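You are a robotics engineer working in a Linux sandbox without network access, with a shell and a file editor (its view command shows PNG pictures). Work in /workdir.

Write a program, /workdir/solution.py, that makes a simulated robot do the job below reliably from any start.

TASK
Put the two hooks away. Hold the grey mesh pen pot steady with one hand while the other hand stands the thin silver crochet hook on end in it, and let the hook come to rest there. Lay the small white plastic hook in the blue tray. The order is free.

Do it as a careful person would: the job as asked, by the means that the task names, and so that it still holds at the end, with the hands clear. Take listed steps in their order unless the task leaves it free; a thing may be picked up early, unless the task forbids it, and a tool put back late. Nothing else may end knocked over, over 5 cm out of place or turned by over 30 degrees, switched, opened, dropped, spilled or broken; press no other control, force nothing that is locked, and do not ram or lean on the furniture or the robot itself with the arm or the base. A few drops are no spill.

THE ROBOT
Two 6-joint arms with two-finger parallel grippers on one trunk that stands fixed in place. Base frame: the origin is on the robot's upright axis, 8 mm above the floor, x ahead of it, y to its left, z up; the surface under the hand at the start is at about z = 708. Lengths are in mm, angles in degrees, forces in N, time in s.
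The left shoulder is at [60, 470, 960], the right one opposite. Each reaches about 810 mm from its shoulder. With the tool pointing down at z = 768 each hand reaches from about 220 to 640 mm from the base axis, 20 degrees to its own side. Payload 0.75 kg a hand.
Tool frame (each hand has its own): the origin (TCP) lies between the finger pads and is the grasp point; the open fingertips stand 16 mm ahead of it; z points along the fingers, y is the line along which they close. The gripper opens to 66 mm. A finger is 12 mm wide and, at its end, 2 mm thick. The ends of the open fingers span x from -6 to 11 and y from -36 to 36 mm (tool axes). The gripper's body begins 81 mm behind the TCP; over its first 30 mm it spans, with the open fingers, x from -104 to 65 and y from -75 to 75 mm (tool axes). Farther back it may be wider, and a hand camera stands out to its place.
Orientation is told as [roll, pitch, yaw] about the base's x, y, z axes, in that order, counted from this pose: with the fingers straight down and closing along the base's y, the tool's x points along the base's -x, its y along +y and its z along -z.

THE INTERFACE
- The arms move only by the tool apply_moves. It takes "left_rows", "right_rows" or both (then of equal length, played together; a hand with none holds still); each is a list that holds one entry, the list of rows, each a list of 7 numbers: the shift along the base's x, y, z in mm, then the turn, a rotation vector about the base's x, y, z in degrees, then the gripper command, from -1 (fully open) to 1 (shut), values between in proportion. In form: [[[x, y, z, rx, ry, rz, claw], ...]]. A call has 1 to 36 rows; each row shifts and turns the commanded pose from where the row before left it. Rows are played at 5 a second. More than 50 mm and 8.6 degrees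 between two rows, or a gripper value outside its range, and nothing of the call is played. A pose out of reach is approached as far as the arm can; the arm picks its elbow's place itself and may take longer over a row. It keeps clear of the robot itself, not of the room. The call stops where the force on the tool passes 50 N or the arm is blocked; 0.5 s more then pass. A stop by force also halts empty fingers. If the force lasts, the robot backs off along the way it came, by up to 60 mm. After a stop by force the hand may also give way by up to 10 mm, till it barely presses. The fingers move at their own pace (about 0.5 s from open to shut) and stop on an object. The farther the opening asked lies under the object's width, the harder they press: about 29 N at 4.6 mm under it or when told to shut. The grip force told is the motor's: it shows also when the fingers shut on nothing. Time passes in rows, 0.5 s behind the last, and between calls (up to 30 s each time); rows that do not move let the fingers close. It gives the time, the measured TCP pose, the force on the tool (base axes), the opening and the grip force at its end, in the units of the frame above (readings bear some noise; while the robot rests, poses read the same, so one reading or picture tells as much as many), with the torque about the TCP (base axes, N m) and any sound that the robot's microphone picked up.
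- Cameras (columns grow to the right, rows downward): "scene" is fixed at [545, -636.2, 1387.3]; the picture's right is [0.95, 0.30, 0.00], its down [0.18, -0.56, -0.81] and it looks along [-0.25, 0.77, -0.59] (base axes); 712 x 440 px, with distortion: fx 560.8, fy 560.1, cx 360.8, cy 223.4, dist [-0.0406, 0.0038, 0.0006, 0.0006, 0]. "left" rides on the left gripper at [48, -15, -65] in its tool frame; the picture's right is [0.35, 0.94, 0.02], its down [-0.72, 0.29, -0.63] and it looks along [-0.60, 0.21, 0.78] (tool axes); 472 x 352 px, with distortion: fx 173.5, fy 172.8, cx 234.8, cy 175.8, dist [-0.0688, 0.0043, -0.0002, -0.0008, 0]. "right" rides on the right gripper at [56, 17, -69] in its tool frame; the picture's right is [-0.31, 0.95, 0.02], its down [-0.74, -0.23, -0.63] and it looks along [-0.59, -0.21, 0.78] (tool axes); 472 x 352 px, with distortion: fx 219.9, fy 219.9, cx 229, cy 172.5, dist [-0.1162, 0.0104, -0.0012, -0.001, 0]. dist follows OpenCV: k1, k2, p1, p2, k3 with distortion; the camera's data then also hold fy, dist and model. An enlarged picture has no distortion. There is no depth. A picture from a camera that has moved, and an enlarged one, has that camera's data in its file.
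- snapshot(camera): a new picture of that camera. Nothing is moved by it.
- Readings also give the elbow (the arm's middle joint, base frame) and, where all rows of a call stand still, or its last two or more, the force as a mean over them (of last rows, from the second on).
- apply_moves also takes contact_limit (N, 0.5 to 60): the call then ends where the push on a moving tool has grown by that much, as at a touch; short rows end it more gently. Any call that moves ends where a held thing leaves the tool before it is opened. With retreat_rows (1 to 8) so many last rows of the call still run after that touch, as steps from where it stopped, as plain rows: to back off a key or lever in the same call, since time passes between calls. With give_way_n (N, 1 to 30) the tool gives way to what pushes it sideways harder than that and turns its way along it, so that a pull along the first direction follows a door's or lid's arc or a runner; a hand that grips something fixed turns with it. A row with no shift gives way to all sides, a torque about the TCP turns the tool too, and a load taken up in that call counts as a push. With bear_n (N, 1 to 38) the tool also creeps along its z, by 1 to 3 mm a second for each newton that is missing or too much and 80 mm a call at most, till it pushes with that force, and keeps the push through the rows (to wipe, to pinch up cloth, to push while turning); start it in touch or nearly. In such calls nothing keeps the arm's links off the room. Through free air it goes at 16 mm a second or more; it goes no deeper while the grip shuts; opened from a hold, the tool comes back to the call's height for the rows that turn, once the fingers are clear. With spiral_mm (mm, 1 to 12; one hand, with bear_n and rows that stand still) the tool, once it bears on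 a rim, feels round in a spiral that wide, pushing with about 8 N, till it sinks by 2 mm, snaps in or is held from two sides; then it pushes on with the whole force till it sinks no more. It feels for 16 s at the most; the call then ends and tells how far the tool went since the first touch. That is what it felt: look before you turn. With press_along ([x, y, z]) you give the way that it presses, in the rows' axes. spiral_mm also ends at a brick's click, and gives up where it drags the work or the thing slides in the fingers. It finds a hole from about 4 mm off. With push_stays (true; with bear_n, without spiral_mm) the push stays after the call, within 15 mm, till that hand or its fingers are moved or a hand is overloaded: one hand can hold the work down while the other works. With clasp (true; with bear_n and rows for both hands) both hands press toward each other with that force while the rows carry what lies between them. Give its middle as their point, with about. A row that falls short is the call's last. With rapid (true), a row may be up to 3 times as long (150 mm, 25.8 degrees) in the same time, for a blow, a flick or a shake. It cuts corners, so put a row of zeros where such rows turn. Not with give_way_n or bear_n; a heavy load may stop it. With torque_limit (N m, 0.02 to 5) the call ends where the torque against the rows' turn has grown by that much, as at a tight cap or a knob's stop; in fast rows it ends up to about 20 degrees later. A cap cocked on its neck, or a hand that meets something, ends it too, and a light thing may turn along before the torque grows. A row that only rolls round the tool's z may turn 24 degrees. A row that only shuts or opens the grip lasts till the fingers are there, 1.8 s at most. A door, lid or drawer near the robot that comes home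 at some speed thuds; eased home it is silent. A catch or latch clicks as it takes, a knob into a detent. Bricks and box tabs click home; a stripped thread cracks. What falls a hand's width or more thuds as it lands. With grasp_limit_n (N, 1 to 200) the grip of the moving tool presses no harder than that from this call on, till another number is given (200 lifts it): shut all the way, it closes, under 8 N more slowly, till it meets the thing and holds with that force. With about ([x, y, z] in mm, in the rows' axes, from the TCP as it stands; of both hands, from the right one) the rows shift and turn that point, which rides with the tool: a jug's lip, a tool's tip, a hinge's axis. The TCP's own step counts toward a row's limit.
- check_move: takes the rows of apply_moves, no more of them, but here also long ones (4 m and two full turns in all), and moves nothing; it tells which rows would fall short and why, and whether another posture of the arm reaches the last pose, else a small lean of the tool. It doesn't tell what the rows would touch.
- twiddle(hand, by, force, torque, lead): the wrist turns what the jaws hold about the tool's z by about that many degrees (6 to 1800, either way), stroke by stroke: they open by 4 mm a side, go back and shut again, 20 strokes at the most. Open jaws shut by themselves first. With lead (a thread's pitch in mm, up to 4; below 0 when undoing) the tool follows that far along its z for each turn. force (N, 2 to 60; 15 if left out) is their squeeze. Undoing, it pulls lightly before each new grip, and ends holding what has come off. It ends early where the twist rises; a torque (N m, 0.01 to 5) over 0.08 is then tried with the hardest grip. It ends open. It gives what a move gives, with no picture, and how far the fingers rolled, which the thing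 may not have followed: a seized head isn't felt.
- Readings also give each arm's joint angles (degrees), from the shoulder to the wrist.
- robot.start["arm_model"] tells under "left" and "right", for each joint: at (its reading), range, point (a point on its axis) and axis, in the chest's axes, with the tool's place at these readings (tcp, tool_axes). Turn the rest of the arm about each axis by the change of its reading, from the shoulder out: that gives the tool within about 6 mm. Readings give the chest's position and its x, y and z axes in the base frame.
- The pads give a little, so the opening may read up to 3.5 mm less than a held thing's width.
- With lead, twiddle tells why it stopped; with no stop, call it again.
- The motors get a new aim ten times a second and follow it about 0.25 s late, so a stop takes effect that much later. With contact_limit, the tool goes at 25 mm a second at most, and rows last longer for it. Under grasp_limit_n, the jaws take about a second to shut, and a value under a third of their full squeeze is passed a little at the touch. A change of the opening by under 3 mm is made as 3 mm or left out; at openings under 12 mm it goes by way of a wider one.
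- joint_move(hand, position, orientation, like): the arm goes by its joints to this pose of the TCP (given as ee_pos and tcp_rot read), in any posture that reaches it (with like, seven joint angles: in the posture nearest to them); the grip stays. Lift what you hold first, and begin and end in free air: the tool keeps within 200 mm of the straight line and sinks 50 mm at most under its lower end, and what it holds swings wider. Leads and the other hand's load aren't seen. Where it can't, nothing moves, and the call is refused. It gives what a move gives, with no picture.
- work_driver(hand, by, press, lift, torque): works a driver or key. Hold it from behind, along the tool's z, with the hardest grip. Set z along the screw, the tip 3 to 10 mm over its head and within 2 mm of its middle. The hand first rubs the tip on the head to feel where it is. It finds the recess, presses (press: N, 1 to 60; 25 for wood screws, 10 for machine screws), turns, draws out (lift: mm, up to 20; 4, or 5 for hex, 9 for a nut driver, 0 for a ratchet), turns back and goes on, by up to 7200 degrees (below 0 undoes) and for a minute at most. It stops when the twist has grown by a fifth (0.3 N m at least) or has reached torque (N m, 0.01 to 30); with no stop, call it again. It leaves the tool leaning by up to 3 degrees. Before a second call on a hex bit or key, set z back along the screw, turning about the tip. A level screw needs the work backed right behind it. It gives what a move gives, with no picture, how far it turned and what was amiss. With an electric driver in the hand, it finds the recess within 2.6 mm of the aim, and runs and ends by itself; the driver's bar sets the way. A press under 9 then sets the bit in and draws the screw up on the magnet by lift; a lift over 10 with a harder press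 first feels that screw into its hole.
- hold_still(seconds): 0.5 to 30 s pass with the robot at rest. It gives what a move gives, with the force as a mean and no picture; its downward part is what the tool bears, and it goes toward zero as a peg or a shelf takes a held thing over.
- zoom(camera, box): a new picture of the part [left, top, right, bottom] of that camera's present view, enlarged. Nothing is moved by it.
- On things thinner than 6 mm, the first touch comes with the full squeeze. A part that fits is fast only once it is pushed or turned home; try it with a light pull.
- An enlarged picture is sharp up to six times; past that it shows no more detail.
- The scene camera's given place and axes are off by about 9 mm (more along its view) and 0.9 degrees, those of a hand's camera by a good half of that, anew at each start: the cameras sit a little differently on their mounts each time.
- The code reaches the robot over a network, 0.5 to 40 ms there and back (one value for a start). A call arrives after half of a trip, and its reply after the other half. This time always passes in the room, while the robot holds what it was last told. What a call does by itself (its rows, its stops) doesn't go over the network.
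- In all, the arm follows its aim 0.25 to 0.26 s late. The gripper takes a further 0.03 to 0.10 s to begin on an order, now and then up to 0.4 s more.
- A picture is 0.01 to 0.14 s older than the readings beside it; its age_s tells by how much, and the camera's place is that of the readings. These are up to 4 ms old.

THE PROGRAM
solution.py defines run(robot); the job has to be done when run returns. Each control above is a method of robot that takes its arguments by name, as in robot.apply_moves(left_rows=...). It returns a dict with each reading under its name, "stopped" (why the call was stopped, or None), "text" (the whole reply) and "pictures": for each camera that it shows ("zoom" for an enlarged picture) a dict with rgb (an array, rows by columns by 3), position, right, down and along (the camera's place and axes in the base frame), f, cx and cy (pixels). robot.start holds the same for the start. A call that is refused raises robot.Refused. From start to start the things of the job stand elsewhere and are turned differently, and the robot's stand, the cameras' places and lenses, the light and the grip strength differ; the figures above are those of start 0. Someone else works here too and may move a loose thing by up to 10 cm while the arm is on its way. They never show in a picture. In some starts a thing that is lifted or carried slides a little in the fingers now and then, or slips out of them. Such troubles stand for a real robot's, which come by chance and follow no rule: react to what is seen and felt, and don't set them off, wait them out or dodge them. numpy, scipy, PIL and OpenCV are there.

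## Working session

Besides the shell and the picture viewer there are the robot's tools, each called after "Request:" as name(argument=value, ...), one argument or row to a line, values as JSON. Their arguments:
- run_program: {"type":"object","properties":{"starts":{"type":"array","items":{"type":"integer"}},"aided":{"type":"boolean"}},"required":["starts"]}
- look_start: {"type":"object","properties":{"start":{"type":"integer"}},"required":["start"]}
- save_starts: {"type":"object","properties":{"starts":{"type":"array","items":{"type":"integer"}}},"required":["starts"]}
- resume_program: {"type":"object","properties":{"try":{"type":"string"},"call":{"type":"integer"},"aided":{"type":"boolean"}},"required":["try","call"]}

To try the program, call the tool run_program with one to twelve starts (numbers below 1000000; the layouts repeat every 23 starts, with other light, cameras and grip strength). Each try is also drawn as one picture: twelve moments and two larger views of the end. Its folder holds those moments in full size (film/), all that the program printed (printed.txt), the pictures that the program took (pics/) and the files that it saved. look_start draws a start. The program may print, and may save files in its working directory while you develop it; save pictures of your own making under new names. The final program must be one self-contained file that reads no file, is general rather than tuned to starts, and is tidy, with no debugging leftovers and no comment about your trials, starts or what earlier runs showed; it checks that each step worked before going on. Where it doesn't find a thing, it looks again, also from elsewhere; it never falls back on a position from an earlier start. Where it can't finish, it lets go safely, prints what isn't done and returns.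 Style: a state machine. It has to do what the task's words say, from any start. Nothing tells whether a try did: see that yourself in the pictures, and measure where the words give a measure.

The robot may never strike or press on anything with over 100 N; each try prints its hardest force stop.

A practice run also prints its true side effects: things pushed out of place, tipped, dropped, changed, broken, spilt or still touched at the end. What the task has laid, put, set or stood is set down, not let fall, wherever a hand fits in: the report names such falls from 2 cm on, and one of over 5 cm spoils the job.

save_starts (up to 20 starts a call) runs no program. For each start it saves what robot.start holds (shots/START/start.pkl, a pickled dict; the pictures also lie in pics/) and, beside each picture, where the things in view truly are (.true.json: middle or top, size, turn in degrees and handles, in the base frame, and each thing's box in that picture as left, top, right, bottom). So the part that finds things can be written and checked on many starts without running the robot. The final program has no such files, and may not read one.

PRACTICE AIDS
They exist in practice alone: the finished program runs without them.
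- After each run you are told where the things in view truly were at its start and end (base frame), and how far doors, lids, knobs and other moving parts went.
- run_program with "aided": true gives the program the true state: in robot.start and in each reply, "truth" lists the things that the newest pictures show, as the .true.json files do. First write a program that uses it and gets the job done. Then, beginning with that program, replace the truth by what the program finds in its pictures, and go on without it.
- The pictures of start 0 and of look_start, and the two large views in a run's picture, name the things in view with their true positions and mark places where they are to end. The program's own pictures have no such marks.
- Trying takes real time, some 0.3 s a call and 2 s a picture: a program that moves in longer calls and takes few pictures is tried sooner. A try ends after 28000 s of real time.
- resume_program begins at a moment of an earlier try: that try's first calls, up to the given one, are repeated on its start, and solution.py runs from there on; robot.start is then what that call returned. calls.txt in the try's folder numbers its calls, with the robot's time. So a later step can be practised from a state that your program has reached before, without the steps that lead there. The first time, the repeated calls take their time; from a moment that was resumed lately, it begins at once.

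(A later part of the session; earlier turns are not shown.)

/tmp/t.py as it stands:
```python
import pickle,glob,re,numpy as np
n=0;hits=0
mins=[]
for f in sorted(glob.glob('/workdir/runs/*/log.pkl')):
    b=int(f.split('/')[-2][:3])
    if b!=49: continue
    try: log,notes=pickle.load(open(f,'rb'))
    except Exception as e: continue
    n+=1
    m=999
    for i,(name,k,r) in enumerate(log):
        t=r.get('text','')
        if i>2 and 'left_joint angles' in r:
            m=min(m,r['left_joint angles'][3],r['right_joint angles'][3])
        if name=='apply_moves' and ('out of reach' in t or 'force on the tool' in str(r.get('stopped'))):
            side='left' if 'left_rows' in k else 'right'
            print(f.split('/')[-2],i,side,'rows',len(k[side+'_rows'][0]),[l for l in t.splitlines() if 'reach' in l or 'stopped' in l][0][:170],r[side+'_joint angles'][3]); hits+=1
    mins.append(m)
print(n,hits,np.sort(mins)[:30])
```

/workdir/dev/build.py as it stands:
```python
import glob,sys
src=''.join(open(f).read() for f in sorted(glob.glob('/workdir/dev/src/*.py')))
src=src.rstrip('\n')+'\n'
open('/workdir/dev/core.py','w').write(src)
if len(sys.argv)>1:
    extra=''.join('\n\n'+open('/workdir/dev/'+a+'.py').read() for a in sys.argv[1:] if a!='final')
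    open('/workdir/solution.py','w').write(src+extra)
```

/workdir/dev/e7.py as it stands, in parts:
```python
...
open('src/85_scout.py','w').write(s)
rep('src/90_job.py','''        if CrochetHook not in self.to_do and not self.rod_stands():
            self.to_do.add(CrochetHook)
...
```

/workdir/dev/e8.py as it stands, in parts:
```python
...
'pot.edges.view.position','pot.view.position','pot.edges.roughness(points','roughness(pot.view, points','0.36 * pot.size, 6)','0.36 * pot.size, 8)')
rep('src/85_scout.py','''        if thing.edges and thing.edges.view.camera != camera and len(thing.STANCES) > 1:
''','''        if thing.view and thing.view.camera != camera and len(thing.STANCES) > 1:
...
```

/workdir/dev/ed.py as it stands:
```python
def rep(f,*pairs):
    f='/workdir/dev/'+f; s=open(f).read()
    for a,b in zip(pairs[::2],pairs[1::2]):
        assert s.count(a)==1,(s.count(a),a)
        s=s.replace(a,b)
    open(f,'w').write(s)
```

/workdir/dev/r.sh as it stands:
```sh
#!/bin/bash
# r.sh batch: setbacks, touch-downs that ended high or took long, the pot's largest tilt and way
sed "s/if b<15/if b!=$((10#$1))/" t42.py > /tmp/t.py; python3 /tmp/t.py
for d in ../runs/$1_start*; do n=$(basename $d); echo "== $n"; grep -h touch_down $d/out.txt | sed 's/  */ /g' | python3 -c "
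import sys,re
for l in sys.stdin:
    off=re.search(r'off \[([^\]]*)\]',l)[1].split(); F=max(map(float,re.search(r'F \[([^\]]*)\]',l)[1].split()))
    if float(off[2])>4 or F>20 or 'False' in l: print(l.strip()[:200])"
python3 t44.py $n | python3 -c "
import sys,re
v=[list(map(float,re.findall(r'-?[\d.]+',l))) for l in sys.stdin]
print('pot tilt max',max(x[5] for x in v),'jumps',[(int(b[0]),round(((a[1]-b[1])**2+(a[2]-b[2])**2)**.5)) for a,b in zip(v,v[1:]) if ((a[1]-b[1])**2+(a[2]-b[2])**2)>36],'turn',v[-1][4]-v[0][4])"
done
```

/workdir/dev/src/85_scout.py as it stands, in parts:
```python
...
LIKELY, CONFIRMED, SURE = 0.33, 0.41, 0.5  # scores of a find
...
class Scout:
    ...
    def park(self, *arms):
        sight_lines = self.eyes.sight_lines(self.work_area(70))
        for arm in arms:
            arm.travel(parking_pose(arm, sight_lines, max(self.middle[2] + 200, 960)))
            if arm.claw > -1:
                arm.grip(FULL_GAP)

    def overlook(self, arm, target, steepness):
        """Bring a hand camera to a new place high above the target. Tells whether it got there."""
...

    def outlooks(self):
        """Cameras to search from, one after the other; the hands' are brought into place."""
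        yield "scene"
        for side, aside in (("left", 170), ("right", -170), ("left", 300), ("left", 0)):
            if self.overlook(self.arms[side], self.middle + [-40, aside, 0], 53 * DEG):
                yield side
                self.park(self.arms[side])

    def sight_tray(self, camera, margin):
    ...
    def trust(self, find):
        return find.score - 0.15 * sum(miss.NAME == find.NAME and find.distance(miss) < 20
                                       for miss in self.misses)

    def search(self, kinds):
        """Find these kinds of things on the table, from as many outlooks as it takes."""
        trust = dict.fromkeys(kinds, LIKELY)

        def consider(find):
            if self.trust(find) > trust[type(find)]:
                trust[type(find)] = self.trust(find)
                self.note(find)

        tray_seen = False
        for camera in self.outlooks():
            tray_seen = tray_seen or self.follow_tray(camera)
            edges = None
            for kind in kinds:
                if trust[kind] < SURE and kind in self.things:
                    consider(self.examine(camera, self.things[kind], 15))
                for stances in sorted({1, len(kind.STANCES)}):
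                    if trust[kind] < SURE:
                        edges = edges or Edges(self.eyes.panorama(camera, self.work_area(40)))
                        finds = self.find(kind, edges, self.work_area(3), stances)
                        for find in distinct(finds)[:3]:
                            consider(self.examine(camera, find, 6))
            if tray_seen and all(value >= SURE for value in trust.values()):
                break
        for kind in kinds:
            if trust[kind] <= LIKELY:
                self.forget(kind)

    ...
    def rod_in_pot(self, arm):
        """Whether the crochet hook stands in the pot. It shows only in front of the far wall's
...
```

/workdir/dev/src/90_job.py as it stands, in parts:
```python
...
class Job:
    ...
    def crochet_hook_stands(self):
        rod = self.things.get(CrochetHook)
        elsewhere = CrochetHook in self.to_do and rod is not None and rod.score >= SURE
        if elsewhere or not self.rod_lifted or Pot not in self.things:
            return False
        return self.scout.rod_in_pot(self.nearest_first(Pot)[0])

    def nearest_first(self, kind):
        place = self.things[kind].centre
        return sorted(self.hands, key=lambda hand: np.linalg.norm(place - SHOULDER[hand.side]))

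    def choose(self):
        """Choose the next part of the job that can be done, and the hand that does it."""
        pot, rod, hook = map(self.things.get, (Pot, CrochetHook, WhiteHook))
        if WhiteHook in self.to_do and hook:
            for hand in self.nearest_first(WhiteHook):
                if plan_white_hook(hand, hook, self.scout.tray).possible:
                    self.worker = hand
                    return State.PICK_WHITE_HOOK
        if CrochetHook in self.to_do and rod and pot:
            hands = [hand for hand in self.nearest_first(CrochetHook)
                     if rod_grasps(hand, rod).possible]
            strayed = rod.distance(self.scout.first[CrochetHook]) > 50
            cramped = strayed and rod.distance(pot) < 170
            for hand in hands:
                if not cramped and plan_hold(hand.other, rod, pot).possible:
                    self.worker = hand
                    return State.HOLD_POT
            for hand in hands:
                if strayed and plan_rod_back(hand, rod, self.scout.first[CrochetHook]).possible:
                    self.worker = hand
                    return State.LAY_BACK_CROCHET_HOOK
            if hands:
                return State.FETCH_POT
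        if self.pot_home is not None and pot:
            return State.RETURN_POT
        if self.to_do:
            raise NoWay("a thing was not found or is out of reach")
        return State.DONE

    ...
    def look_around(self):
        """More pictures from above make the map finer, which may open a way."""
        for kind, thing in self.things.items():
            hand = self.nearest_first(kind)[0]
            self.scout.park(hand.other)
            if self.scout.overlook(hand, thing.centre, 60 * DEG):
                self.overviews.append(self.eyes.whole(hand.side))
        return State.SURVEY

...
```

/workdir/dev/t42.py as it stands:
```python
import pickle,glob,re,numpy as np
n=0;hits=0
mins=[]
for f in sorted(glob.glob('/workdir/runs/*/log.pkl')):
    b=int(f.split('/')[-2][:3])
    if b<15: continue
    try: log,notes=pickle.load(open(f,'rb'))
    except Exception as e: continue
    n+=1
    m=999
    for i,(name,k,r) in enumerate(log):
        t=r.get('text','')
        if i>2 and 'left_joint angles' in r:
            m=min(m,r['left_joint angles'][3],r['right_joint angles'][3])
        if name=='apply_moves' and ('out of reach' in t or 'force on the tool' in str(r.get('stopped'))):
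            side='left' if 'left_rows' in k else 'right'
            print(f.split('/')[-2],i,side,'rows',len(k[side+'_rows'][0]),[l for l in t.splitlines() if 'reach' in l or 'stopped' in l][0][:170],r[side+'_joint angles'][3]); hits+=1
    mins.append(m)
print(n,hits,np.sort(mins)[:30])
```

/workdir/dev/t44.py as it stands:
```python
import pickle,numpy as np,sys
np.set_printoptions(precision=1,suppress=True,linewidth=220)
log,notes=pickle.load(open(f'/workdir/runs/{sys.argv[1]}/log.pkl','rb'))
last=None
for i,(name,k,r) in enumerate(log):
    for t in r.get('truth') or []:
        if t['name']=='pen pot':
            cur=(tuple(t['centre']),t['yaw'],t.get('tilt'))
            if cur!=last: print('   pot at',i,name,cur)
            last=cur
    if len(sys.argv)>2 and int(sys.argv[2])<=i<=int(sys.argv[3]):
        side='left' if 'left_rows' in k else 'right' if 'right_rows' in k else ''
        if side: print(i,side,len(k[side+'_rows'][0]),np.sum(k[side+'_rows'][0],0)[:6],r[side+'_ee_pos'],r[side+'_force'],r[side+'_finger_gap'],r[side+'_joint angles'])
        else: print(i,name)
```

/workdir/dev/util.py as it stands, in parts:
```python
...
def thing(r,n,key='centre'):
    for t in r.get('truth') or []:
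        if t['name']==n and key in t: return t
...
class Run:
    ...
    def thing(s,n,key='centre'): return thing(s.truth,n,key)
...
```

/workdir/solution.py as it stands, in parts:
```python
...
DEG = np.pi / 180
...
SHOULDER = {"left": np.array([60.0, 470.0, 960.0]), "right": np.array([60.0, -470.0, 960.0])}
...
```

```bash
cd /workdir/dev; awk -F'[][]' '$2>=169 && $2<=350' ../runs/049_start91/out.txt | grep -v "follow_tray" | sed 's/  */ /g' | cut -c1-150 | head -50
```

```text
[169] lay_back_crochet_hook -> State.SURVEY =========== t=257.8
[174] examine scene 15 -> <pen pot [625. 268.1 866.4] yaw0 up[0. 0. 1.] s105.2 sc0.76 err [-1. -0.9 0.4]> 
[175] examine scene 15 -> <white hook [542.9 419.4 829.6] yaw-152 up[0. 0. 1.] s105.2 sc0.67 err [ 0.9 3.4 -4.4]> 
[176] examine scene 15 -> <crochet hook [405. 572. 816.3] yaw117 up[0. 0. 1.] s105.2 sc0.69 err [-0. -0. -0.7]> 
[176] search Pot,WhiteHook,CrochetHook -> None 
[176] survey -> State.CHOOSE =========== t=264.3
[176] choose -> State.FETCH_POT =========== t=264.3
[176] best to grasp the pen pot -> <pose [608.9 232.4 918.1] z[ 0.6 -0.3 -0.8] gap28 cost0.1> 
[176] best to see the pen pot -> <pose [ 577.4 278.5 1015.6] z[ 0.1 -0.1 -1. ] gap66 cost2.7> 
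[179] examine left 24 -> <pen pot [623.5 272.1 865. ] yaw0 up[0. 0. 1.] s102.3 sc0.69 err [-2.5 3.1 -1. ]> 
[179] confirm left Pot -> <pen pot [623.5 272.1 865. ] yaw0 up[0. 0. 1.] s102.3 sc0.69 err [-2.5 3.1 -1. ]> 
[179] best to grasp the pen pot -> <pose [607.9 237.4 915.2] z[ 0.6 -0.3 -0.8] gap28 cost0.2> 
[182] last_look left Pot -> <pen pot [624.6 270.7 862. ] yaw0 up[0. 0. 1.] s102.3 sc0.65 err [-1.4 1.7 -4. ]> 
[187] reach_for left Pot 45 -> <pose [608.9 236. 912.2] z[ 0.6 -0.3 -0.8] gap28 cost0.2> q[-21.4 26.7 83.4 -11.7 31.1 16.7]
[191] close_on 15 -> None gap 5.0 at [610.9 237.8 912.2]
[207] touch_down True off [ 1.5 -2. -4.8] steps [10.2 3.5 2.9 1.6 2.4 2.8 0.1 0.1 0.1 0.2 0.1 0.2 -0.1] F [ 5.2 4.6 3.9 5. 6.3 4.8 6.4 8.7 9.3 12.4 12
[212] fetch_pot -> State.SURVEY =========== t=309.3
[217] examine scene 15 -> <pen pot [485. 68.1 865. ] yaw-0 up[0. 0. 1.] s102.3 sc0.00 err [-7. 0.1 -1. ]> 
[225] examine scene 6 -> <pen pot [240.9 419.9 865.4] yaw0 up[0. 0. 1.] s103.2 sc0.22 err [-251.1 351.9 -0.6]> 
[226] examine scene 6 -> <pen pot [509. 356. 864.4] yaw0 up[0. 0. 1.] s101.2 sc0.24 err [ 17. 288. -1.6]> 
[227] examine scene 6 -> <pen pot [672.7 655.8 868.1] yaw0 up[0. 0. 1.] s108.6 sc0.30 err [180.7 587.8 2.1]> 
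[228] examine scene 15 -> <white hook [543. 419.7 829.1] yaw-153 up[0. 0. 1.] s102.3 sc0.68 err [ 1. 3.7 -4.9]> 
[229] examine scene 15 -> <crochet hook [404.9 572.3 816.3] yaw118 up[0. 0. 1.] s102.3 sc0.69 err [-0.1 0.3 -0.7]> 
[232] examine left 15 -> <pen pot [485.8 52.8 864.8] yaw0 up[0. 0. 1.] s102.0 sc0.13 err [ -6.2 -15.2 -1.2]> 
[245] examine left 6 -> <pen pot [641.6 618.5 864.4] yaw0 up[0. 0. 1.] s101.2 sc0.29 err [149.6 550.5 -1.6]> 
[246] examine left 6 -> <pen pot [319.5 481.6 865.7] yaw0 up[0. 0. 1.] s103.9 sc0.27 err [-172.5 413.6 -0.3]> 
[247] examine left 6 -> <pen pot [574.5 610.3 865.4] yaw0 up[0. 0. 1.] s103.2 sc0.26 err [ 82.5 542.3 -0.6]> 
[251] examine left 15 -> <pen pot [485. 68.1 865. ] yaw-0 up[0. 0. 1.] s102.3 sc0.00 err [-7. 0.1 -1. ]> 
[257] examine left 6 -> <pen pot [584.3 805.7 867.6] yaw0 up[0. 0. 1.] s107.7 sc0.27 err [ 92.3 737.7 1.6]> 
[258] examine left 6 -> <pen pot [683.4 896.3 864.7] yaw0 up[0. 0. 1.] s101.9 sc0.23 err [191.4 828.3 -1.3]> 
[259] examine left 6 -> <pen pot [635.5 736.9 864.8] yaw0 up[0. 0. 1.] s102.1 sc0.25 err [143.5 668.9 -1.2]> 
[263] examine left 15 -> <pen pot [485. 68.1 865. ] yaw-0 up[0. 0. 1.] s102.3 sc0.00 err [-7. 0.1 -1. ]> 
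[273] examine left 6 -> <pen pot [605.6 832.1 866. ] yaw0 up[0. 0. 1.] s104.5 sc0.38 err [113.6 764.1 0. ]> 
[274] examine left 6 -> <pen pot [725.8 387.6 866.2] yaw0 up[0. 0. 1.] s104.8 sc0.31 err [233.8 319.6 0.2]> 
[275] examine left 6 -> <pen pot [449.9 397.8 866.4] yaw0 up[0. 0. 1.] s105.2 sc0.25 err [-42.1 329.8 0.4]> 
[276] search Pot,WhiteHook,CrochetHook -> None 
[276] survey -> State.CHOOSE =========== t=355.7
[276] choose -> State.FETCH_POT =========== t=355.7
[276] !! fetch_pot -> NoWay no better place was found for the pen pot
[276] recover -> State.LOOK_AROUND =========== t=355.7
[289] look_around -> State.SURVEY =========== t=379.7
[294] examine scene 15 -> <pen pot [593. 835.7 863.6] yaw0 up[0. 0. 1.] s99.6 sc0.21 err [101. 767.7 -2.4]> 
[302] examine scene 6 -> <pen pot [509.7 360.4 861.1] yaw0 up[0. 0. 1.] s94.9 sc0.29 err [ 17.7 292.4 -4.9]> 
[303] examine scene 6 -> <pen pot [245.3 409.9 865.8] yaw0 up[0. 0. 1.] s104.0 sc0.21 err [-246.7 341.9 -0.2]> 
[304] examine scene 6 -> <pen pot [674.4 331. 867.3] yaw0 up[0. 0. 1.] s107.0 sc0.25 err [182.4 263. 1.3]> 
[305] examine scene 15 -> <white hook [543. 419.5 829.5] yaw-152 up[0. 0. 1.] s104.5 sc0.67 err [ 1. 3.5 -4.5]> 
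[306] examine scene 15 -> <crochet hook [405.4 572.4 816.3] yaw117 up[0. 0. 1.] s104.5 sc0.73 err [ 0.4 0.4 -0.7]> 
[309] examine left 15 -> <pen pot [620.4 837.2 866.1] yaw0 up[0. 0. 1.] s104.5 sc0.15 err [128.4 769.2 0.1]> 
[322] examine left 6 -> <pen pot [470.5 490.5 866.4] yaw0 up[0. 0. 1.] s105.2 sc0.32 err [-21.5 422.5 0.4]> 
[323] examine left 6 -> <pen pot [593.5 434. 866.5] yaw0 up[0. 0. 1.] s105.3 sc0.25 err [101.5 366. 0.5]> 
```

```bash
cd /workdir/dev; cat pics.py | head -30; awk -F'[][]' '$2>=324 && $2<=350' ../runs/049_start91/out.txt | grep -v "follow_tray" | sed 's/  */ /g' | cut -c1-130 | tail -6
```

```text
# pics.py cols scale run:i,i ...
from util import *
ims=[];labs=[]
for a in sys.argv[3:]:
    n,I=a.split(':'); r=Try(n)
    for i in I.split(','):
        res=[k['result'] for j,t,k in r.notes if j==int(i.rstrip('o')) and k.get('result')][:1] if i[-1]=='o' else []
        ims.append(cv2.resize(over(r.view(int(i.rstrip('o'))),[mk(x) for x in res]),(472,352))); labs.append(f'{r.n} {i}')
mont(ims,'/workdir/tmp/a.png',int(sys.argv[1]),float(sys.argv[2]),labs)
[350] examine left 6 -> <pen pot [492.3 79.3 865.4] yaw0 up[0. 0. 1.] s103.3 sc0.61 err [ 0.3 11.3 -0.6]> 
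[350] search Pot,WhiteHook,CrochetHook -> None 
[350] survey -> State.CHOOSE =========== t=426.6
[350] choose -> State.HOLD_POT =========== t=426.6
[350] best to grasp the pen pot -> <pose [511.2 46.1 922.1] z[ 0.6 0.3 -0.8] gap28 cost1.9> 
[350] best to see the pen pot -> <pose [481.4 15.8 993.3] z[ 0.1 0.6 -0.8] gap66 cost3.2> 
```

View /workdir/runs/049_start91/film.png

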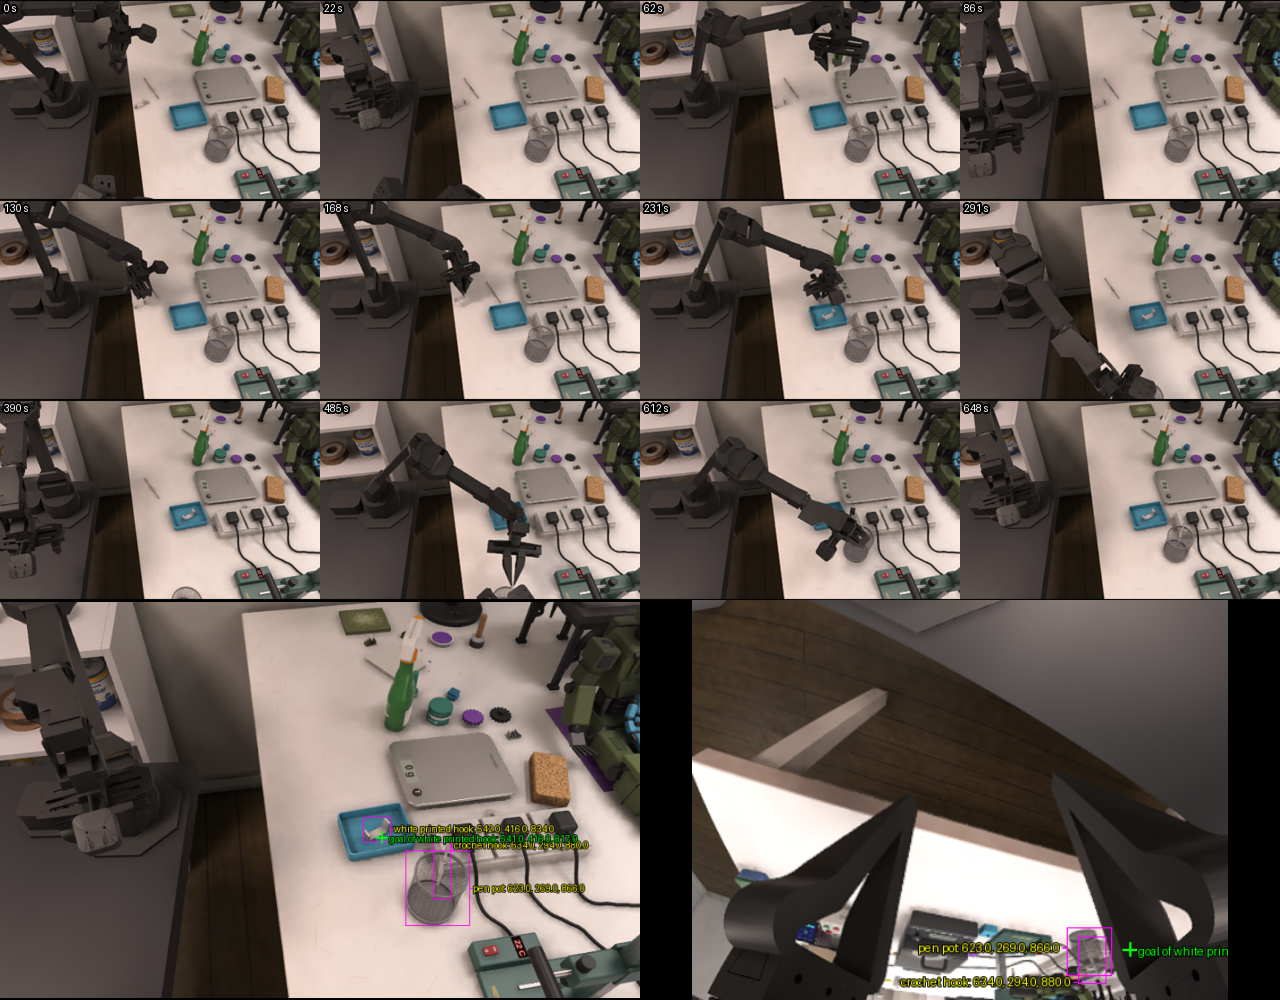

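```bash
cd /workdir/dev; python3 - <<'EOF'
from ed import rep
rep('src/85_scout.py',
'''    def outlooks(self):
        """Cameras to search from, one after the other; the hands' are brought into place."""
        yield "scene"
        for side, aside in (("left", 170), ("right", -170), ("left", 300), ("left", 0)):
            if self.overlook(self.arms[side], self.middle + [-40, aside, 0], 53 * DEG):
                yield side
                self.park(self.arms[side])
''','''    def nearest_first(self, thing):
        return sorted(self.arms.values(),
                      key=lambda arm: np.linalg.norm(thing.centre - SHOULDER[arm.side]))

    def outlooks(self, lost=()):
        """Cameras to search from, one after the other. The hands' are brought into place, first
        over where the lost things last were."""
        yield "scene"
        likely = ((self.nearest_first(thing)[0], thing.foot) for thing in lost)
        general = [(self.arms[side], self.middle + [-40, aside, 0])
                   for side, aside in (("left", 170), ("right", -170), ("left", 300), ("left", 0))]
        for arm, place in itertools.chain(likely, general):
            if self.overlook(arm, place, 53 * DEG):
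                yield arm.side
                self.park(arm)
''',
'''        tray_seen = False
        for camera in self.outlooks():
''','''        tray_seen, known = False, [self.things[kind] for kind in kinds if kind in self.things]
        for camera in self.outlooks(thing for thing in known if trust[type(thing)] < SURE):
''',
'''            if tray_seen and all(value >= SURE for value in trust.values()):
                break
''','''            if tray_seen and all(value >= SURE for value in trust.values()):
                if camera in self.arms:
                    self.park(self.arms[camera])
                break
''')
rep('src/90_job.py',
'''        return self.scout.rod_in_pot(self.nearest_first(Pot)[0])

    def nearest_first(self, kind):
        place = self.things[kind].centre
        return sorted(self.hands, key=lambda hand: np.linalg.norm(place - SHOULDER[hand.side]))
''','''        return self.scout.rod_in_pot(self.scout.nearest_first(self.things[Pot])[0])
''',
'self.nearest_first(WhiteHook)','self.scout.nearest_first(hook)',
'self.nearest_first(CrochetHook)','self.scout.nearest_first(rod)',
'''        for kind, thing in self.things.items():
            hand = self.nearest_first(kind)[0]
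''','''        for thing in self.things.values():
            hand = self.scout.nearest_first(thing)[0]
''')
EOF
python3 build.py final; python3 lint.py /workdir/solution.py; grep -n nearest_first /workdir/solution.py; python3 build.py devlog trace
```

```text
undefined set()
unused ['__lt__', '__getitem__']
unused attrs []
unknown self attrs set()
long [] lines 2054
1596:    def nearest_first(self, thing):
1604:        likely = ((self.nearest_first(thing)[0], thing.foot) for thing in lost)
1857:        return self.scout.rod_in_pot(self.scout.nearest_first(self.things[Pot])[0])
1863:            for hand in self.scout.nearest_first(hook):
1868:            hands = [hand for hand in self.scout.nearest_first(rod)
2036:            hand = self.scout.nearest_first(thing)[0]
```

Request:
run_program(
  starts=[91,114,137,160],
  aided=true,
)

```text
start 91: the program ran to its end; ended at 440 s after 319 calls; force stops 0; side effects: none; picture: runs/050_start91/film.png
truly, at the start (base frame, mm): pen pot middle [626.0, 269.0, 866.0], turned 75.0 degrees; crochet hook middle [403.0, 573.0, 817.0], turned -2.0 degrees; pot top [626.0, 269.0, 818.0], turned 75.0 degrees; white printed hook middle [355.0, 481.0, 830.0], turned -153.0 degrees; blue parts tray top [541.0, 416.0, 817.0], turned -79.0 degrees; blue parts tray middle [541.0, 416.0, 828.0], turned 11.0 degrees; kitchen scale tare button middle [634.0, 505.0, 835.0], slid to -0.0 (shut 0.0, open 2.0); press plug middle [694.0, 373.0, 859.0], turned 7.0 degrees; plate cleaner bottle middle [631.0, 748.0, 934.0], turned -112.0 degrees
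truly, at the end (base frame, mm): pen pot middle [629.0, 266.0, 866.0], turned 78.0 degrees; crochet hook middle [624.0, 293.0, 880.0], turned -91.0 degrees; pot top [629.0, 266.0, 818.0], turned 78.0 degrees; white printed hook middle [543.0, 416.0, 834.0], turned -169.0 degrees; blue parts tray top [541.0, 415.0, 817.0], turned -79.0 degrees
truly, parts that move: kitchen scale tare button slides from 0 (shut) to 2 (open) mm: -0 at the start, -0 to -0 on the way, -0 at the end; press handle slides from 0 (shut) to 47 (open) mm: -0 at the start, -0 to -0 on the way, -0 at the end; dryer heat dial turns from 0 (shut) to 90 (open) degrees: 0 at the start, 0 to 0 on the way, 0 at the end; press heater switch turns from -12 (shut) to 12 (open) degrees: -12 at the start, -12 to -12 on the way, -12 at the end; dryer lid turns from 0 (shut) to 100 (open) degrees: -0 at the start, -0 to -0 on the way, -0 at the end; brass insert slides from 0 (shut) to 6 (open) mm: 0 at the start, 0 to 0 on the way, 0 at the end; dryer start key slides from 0 (shut) to 2 (open) mm: -0 at the start, -0 to -0 on the way, -0 at the end
Setback in PICK_WHITE_HOOK: the white hook is not in the fingers.

start 114: the program ran to its end; ended at 390 s after 266 calls; force stops 0; side effects: none; picture: runs/050_start114/film.png
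truly, at the start (base frame, mm): pen pot middle [626.0, 269.0, 866.0], turned 75.0 degrees; crochet hook middle [403.0, 573.0, 817.0], turned -2.0 degrees; pot top [626.0, 269.0, 818.0], turned 75.0 degrees; white printed hook middle [355.0, 481.0, 830.0], turned -153.0 degrees; blue parts tray top [541.0, 416.0, 817.0], turned -79.0 degrees; blue parts tray middle [541.0, 416.0, 828.0], turned 11.0 degrees; kitchen scale tare button middle [634.0, 505.0, 835.0], slid to -0.0 (shut 0.0, open 2.0); press plug middle [694.0, 373.0, 859.0], turned 7.0 degrees
truly, at the end (base frame, mm): pen pot middle [631.0, 271.0, 866.0], turned 83.0 degrees; crochet hook middle [615.0, 288.0, 879.0], turned -84.0 degrees; pot top [631.0, 271.0, 818.0], turned 83.0 degrees; white printed hook middle [542.0, 414.0, 834.0], turned -153.0 degrees; blue parts tray top [541.0, 416.0, 817.0], turned -79.0 degrees
truly, parts that move: kitchen scale tare button slides from 0 (shut) to 2 (open) mm: -0 at the start, -0 to -0 on the way, -0 at the end; dryer start key slides from 0 (shut) to 2 (open) mm: -0 at the start, -0 to -0 on the way, -0 at the end; press handle slides from 0 (shut) to 47 (open) mm: -0 at the start, -0 to -0 on the way, -0 at the end; dryer heat dial turns from 0 (shut) to 90 (open) degrees: 0 at the start, 0 to 0 on the way, 0 at the end; press heater switch turns from -12 (shut) to 12 (open) degrees: -12 at the start, -12 to -12 on the way, -12 at the end; dryer lid turns from 0 (shut) to 100 (open) degrees: -0 at the start, -0 to -0 on the way, -0 at the end; plate cleaner bottle trigger turns from 0 (shut) to 20 (open) degrees: -0 at the start, -0 to -0 on the way, -0 at the end; brass insert slides from 0 (shut) to 6 (open) mm: 0 at the start, 0 to 0 on the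 way, 0 at the end

start 137: the program ran to its end; ended at 855 s after 561 calls; force stops 0; side effects: none; picture: runs/050_start137/film.png
truly, at the start (base frame, mm): pen pot middle [626.0, 269.0, 866.0], turned 75.0 degrees; crochet hook middle [403.0, 573.0, 817.0], turned -2.0 degrees; white printed hook middle [355.0, 481.0, 830.0], turned -153.0 degrees; blue parts tray top [541.0, 416.0, 817.0], turned -79.0 degrees; blue parts tray middle [541.0, 416.0, 828.0], turned 11.0 degrees; kitchen scale tare button middle [634.0, 505.0, 835.0], slid to -0.0 (shut 0.0, open 2.0); press plug middle [694.0, 373.0, 859.0], turned 7.0 degrees; plate cleaner bottle middle [631.0, 748.0, 934.0], turned -112.0 degrees; plate cleaner bottle trigger middle [643.0, 778.0, 1006.0], turned to -0.0 degrees (shut 0.0, open 20.0); kitchen scale middle [718.0, 574.0, 824.0], turned -83.0 degrees; press cord middle [716.0, 266.0, 835.0]
truly, at the end (base frame, mm): pen pot middle [627.0, 268.0, 866.0], turned 76.0 degrees; crochet hook middle [627.0, 265.0, 871.0], turned -53.0 degrees; pot top [627.0, 268.0, 818.0], turned 76.0 degrees; white printed hook middle [542.0, 413.0, 834.0], turned -151.0 degrees; blue parts tray top [541.0, 416.0, 817.0], turned -79.0 degrees; blue parts tray middle [541.0, 416.0, 828.0], turned 11.0 degrees
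truly, parts that move: kitchen scale tare button slides from 0 (shut) to 2 (open) mm: -0 at the start, -0 to -0 on the way, -0 at the end; plate cleaner bottle trigger turns from 0 (shut) to 20 (open) degrees: -0 at the start, -0 to -0 on the way, -0 at the end; dryer start key slides from 0 (shut) to 2 (open) mm: -0 at the start, -0 to -0 on the way, -0 at the end; press handle slides from 0 (shut) to 47 (open) mm: -0 at the start, -0 to -0 on the way, -0 at the end; dryer heat dial turns from 0 (shut) to 90 (open) degrees: 0 at the start, 0 to 0 on the way, 0 at the end; press heater switch turns from -12 (shut) to 12 (open) degrees: -12 at the start, -12 to -12 on the way, -12 at the end; brass insert slides from 0 (shut) to 6 (open) mm: 0 at the start, 0 to 0 on the way, 0 at the end; dryer lid turns from 0 (shut) to 100 (open) degrees: -0 at the start, -0 to -0 on the way, -0 at the end
Setback in HOLD_POT: the crochet hook is not where it was seen.

start 160: the program ran to its end; ended at 414 s after 294 calls; force stops 0; side effects: none; picture: runs/050_start160/film.png
truly, at the start (base frame, mm): pen pot middle [626.0, 269.0, 866.0], turned 75.0 degrees; crochet hook middle [403.0, 573.0, 817.0], turned -2.0 degrees; pot top [626.0, 269.0, 818.0], turned 75.0 degrees; white printed hook middle [355.0, 481.0, 830.0], turned -153.0 degrees; blue parts tray top [541.0, 416.0, 817.0], turned -79.0 degrees; blue parts tray middle [541.0, 416.0, 828.0], turned 11.0 degrees
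truly, at the end (base frame, mm): pen pot middle [629.0, 272.0, 866.0], turned 74.0 degrees; crochet hook middle [635.0, 294.0, 879.0], turned -67.0 degrees; pot top [629.0, 272.0, 818.0], turned 74.0 degrees; white printed hook middle [545.0, 414.0, 834.0], turned -166.0 degrees; blue parts tray top [542.0, 415.0, 817.0], turned -79.0 degrees; blue parts tray middle [542.0, 415.0, 828.0], turned 11.0 degrees
truly, parts that move: press handle slides from 0 (shut) to 47 (open) mm: -0 at the start, -0 to -0 on the way, -0 at the end; press heater switch turns from -12 (shut) to 12 (open) degrees: -12 at the start, -12 to -12 on the way, -12 at the end; dryer heat dial turns from 0 (shut) to 90 (open) degrees: 0 at the start, 0 to 0 on the way, 0 at the end; dryer start key slides from 0 (shut) to 2 (open) mm: -0 at the start, -0 to -0 on the way, -0 at the end; plate cleaner bottle trigger turns from 0 (shut) to 20 (open) degrees: -0 at the start, -0 to -0 on the way, -0 at the end; kitchen scale tare button slides from 0 (shut) to 2 (open) mm: -0 at the start, -0 to -0 on the way, -0 at the end; dryer lid turns from 0 (shut) to 100 (open) degrees: -0 at the start, -0 to -0 on the way, -0 at the end; brass insert slides from 0 (shut) to 6 (open) mm: 0 at the start, 0 to 0 on the way, 0 at the end
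Setback in PICK_WHITE_HOOK: the white hook is no longer under the hand.
```

```bash
cd /workdir/dev; python3 build.py final; ./r.sh 050
```

```text
4 0 [31.3 38.2 39.4 41.5]
== 050_start114
pot tilt max 7.0 jumps [(122, 7), (124, 249), (241, 257)] turn 8.0
== 050_start137
pot tilt max 2.0 jumps [(115, 241), (537, 244)] turn 1.0
== 050_start160
pot tilt max 2.0 jumps [(140, 253), (258, 247)] turn -1.0
== 050_start91
[236] touch_down True off [ 0.5 -0.7 4.2] steps [3. 4.2 3.7 2.4 2.2 2.9 1.1 0.3 0.1] F [4.8 3.9 4.7 4.1 3. 3.7 4.1 5.8 5.8 7.3]
[304] touch_down True off [0.3 0.1 4.1] steps [ 6.9 0.3 2. -0.1 1. 1.4 0.8 1. 1. -0. -0. -0.1] F [ 0.2 0.4 0.1 2.3 1.3 2.2 3.3 4.7 8.2 9.3 11.6 2.2]
pot tilt max 3.0 jumps [(145, 243), (289, 247)] turn 3.0
```

```bash
cd /workdir/dev; cp /workdir/solution.py /tmp/s.py; python3 build.py final; cmp /tmp/s.py /workdir/solution.py && echo "solution.py is the clean build"; grep -E "examine.*crochet|confirm|!!|=====" ../runs/050_start137/out.txt | sed 's/  */ /g; s/=========== //; s/ up\[[^]]*\]//' | cut -c1-135 | head -60
```

```text
solution.py is the clean build
[4] find_tray -> State.CALIBRATE t=8.1
[48] calibrate -> State.SURVEY t=91.4
[61] examine scene 6 -> <crochet hook [402.3 568.2 817.3] yaw118 s104.3 sc0.61 err [-0.7 -4.8 0.3]> 
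[62] examine scene 6 -> <crochet hook [599. 575. 817.3] yaw-83 s104.3 sc0.36 err [196. 2. 0.3]> 
[62] survey -> State.CHOOSE t=92.7
[62] choose -> State.PICK_WHITE_HOOK t=92.7
[65] confirm left WhiteHook -> <white hook [354.2 479.6 830.4] yaw-153 s104.3 sc0.67 err [-0.8 -1.4 0.4]> 
[73] pick_white_hook -> State.LAY_WHITE_HOOK t=129.8
[89] lay_white_hook -> State.SURVEY t=149.5
[96] examine scene 15 -> <crochet hook [402.3 568.1 817.3] yaw118 s104.6 sc0.67 err [-0.7 -4.9 0.3]> 
[96] survey -> State.CHOOSE t=158.1
[96] choose -> State.FETCH_POT t=158.1
[99] confirm left Pot -> <pen pot [624.9 266.2 865.9] yaw0 s102.2 sc0.78 err [-1.1 -2.8 -0.1]> 
[139] fetch_pot -> State.SURVEY t=208.3
[162] examine scene 15 -> <crochet hook [395.6 578.1 816.8] yaw-64 s85.6 sc0.35 err [-7.4 5.1 -0.2]> 
[163] examine scene 6 -> <crochet hook [599.4 588.7 816.8] yaw-81 s85.6 sc0.33 err [196.4 15.7 -0.2]> 
[164] examine scene 6 -> <crochet hook [399.7 570.9 816.8] yaw-64 s85.6 sc0.31 err [-3.3 -2.1 -0.2]> 
[182] examine left 15 -> <crochet hook [395.6 578.1 816.8] yaw-64 s85.6 sc0.00 err [-7.4 5.1 -0.2]> 
[183] examine left 6 -> <crochet hook [416.1 178.2 816.9] yaw90 s88.4 sc0.26 err [ 13.1 -394.8 -0.1]> 
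[184] examine left 6 -> <crochet hook [612. 140. 816.9] yaw-130 s88.4 sc0.18 err [ 209. -433. -0.1]> 
[185] examine left 6 -> <crochet hook [424.4 246.9 816.9] yaw-95 s88.4 sc0.25 err [ 21.4 -326.1 -0.1]> 
[209] examine left 15 -> <crochet hook [406.1 562.5 816.9] yaw-63 s88.4 sc0.44 err [ 3.1 -10.5 -0.1]> 
[210] examine left 6 -> <crochet hook [605.3 594.9 816.9] yaw97 s88.4 sc0.30 err [202.3 21.9 -0.1]> 
[211] examine left 6 -> <crochet hook [690.6 481.8 816.9] yaw-172 s88.4 sc0.22 err [287.6 -91.2 -0.1]> 
[212] examine left 6 -> <crochet hook [478.4 410.4 816.9] yaw-80 s88.4 sc0.12 err [ 75.4 -162.6 -0.1]> 
[231] examine left 15 -> <crochet hook [403.3 567.6 816.9] yaw117 s88.4 sc0.33 err [ 0.3 -5.4 -0.1]> 
[232] examine left 6 -> <crochet hook [402.7 567.5 816.9] yaw121 s88.4 sc0.36 err [-0.3 -5.5 -0.1]> 
[233] examine left 6 -> <crochet hook [674. 480. 816.9] yaw-172 s88.4 sc0.34 err [271. -93. -0.1]> 
[234] examine left 6 -> <crochet hook [693.4 483.6 816.9] yaw-175 s88.4 sc0.31 err [290.4 -89.4 -0.1]> 
[253] examine left 15 -> <crochet hook [405.1 566.7 816.9] yaw117 s88.4 sc0.37 err [ 2.1 -6.3 -0.1]> 
[254] examine left 6 -> <crochet hook [405.9 560.7 816.9] yaw-61 s88.4 sc0.35 err [ 2.9 -12.3 -0.1]> 
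[255] examine left 6 -> <crochet hook [691. 356.3 816.9] yaw104 s88.4 sc0.13 err [ 288. -216.7 -0.1]> 
[280] examine right 15 -> <crochet hook [401.5 568.4 817. ] yaw118 s91.7 sc0.42 err [-1.5 -4.6 -0. ]> 
[281] examine right 6 -> <crochet hook [678.2 404.2 817. ] yaw94 s91.7 sc0.26 err [ 275.2 -168.8 -0. ]> 
[282] examine right 6 -> <crochet hook [606.1 590.3 817. ] yaw101 s91.7 sc0.24 err [203.1 17.3 -0. ]> 
[298] examine left 15 -> <crochet hook [406.8 562.9 817. ] yaw-62 s91.7 sc0.43 err [ 3.8 -10.1 -0. ]> 
[299] examine left 6 -> <crochet hook [406.6 563.1 817. ] yaw118 s91.7 sc0.43 err [ 3.6 -9.9 -0. ]> 
[319] examine left 15 -> <crochet hook [410.6 553.7 817. ] yaw-62 s91.7 sc0.32 err [ 7.6 -19.3 -0. ]> 
[320] examine left 6 -> <crochet hook [695.4 476. 817. ] yaw9 s91.7 sc0.29 err [292.4 -97. -0. ]> 
[321] survey -> State.CHOOSE t=548.5
[321] choose -> State.HOLD_POT t=548.5
[324] examine left 24 -> <crochet hook [410.6 553.2 817. ] yaw-62 s91.7 sc0.34 err [ 7.6 -19.8 -0. ]> 
[325] examine left 6 -> <crochet hook [410.6 552.9 817. ] yaw-61 s91.7 sc0.37 err [ 7.6 -20.1 -0. ]> 
[325] !! confirm left CrochetHook [-1. -0.6 2.2 0. 1.5 0. ] -> Setback the crochet hook is not where it was seen
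[325] !! hold_pot -> Setback the crochet hook is not where it was seen
[326] recover -> State.SURVEY t=557.5
[344] examine scene 15 -> <crochet hook [401.8 569.1 817.2] yaw118 s99.9 sc0.57 err [-1.2 -3.9 0.2]> 
[345] examine scene 6 -> <crochet hook [403.7 565.9 817.2] yaw118 s99.9 sc0.45 err [ 0.7 -7.1 0.2]> 
[349] examine left 15 -> <crochet hook [404.5 571.6 817.2] yaw117 s101.1 sc0.54 err [ 1.5 -1.4 0.2]> 
[363] examine left 6 -> <crochet hook [423.6 524.5 817.2] yaw-70 s101.1 sc0.27 err [ 20.6 -48.5 0.2]> 
[364] examine left 6 -> <crochet hook [479.5 389.3 817.2] yaw-80 s101.1 sc0.15 err [ 76.5 -183.7 0.2]> 
[365] examine left 6 -> <crochet hook [404.3 572. 817.2] yaw117 s101.1 sc0.49 err [ 1.3 -1. 0.2]> 
[369] examine left 15 -> <crochet hook [400.6 569.3 817.2] yaw115 s101.1 sc0.65 err [-2.4 -3.7 0.2]> 
[382] examine left 6 -> <crochet hook [400.8 569.2 817.2] yaw115 s101.1 sc0.64 err [-2.2 -3.8 0.2]> 
[386] examine left 15 -> <crochet hook [403. 568.5 817.2] yaw120 s101.1 sc0.57 err [ 0. -4.5 0.2]> 
[392] examine left 6 -> <crochet hook [403.5 568.9 817.2] yaw119 s101.1 sc0.56 err [ 0.5 -4.1 0.2]> 
[396] examine right 15 -> <crochet hook [400.5 569.2 817.2] yaw119 s101.1 sc0.62 err [-2.5 -3.8 0.2]> 
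[411] examine right 6 -> <crochet hook [677.5 387.2 817.2] yaw-94 s101.1 sc0.24 err [ 274.5 -185.8 0.2]> 
[415] examine left 15 -> <crochet hook [404.4 570.9 817.2] yaw118 s101.1 sc0.58 err [ 1.4 -2.1 0.2]> 
[422] examine left 6 -> <crochet hook [404.4 570.8 817.2] yaw118 s101.1 sc0.59 err [ 1.4 -2.2 0.2]> 
```

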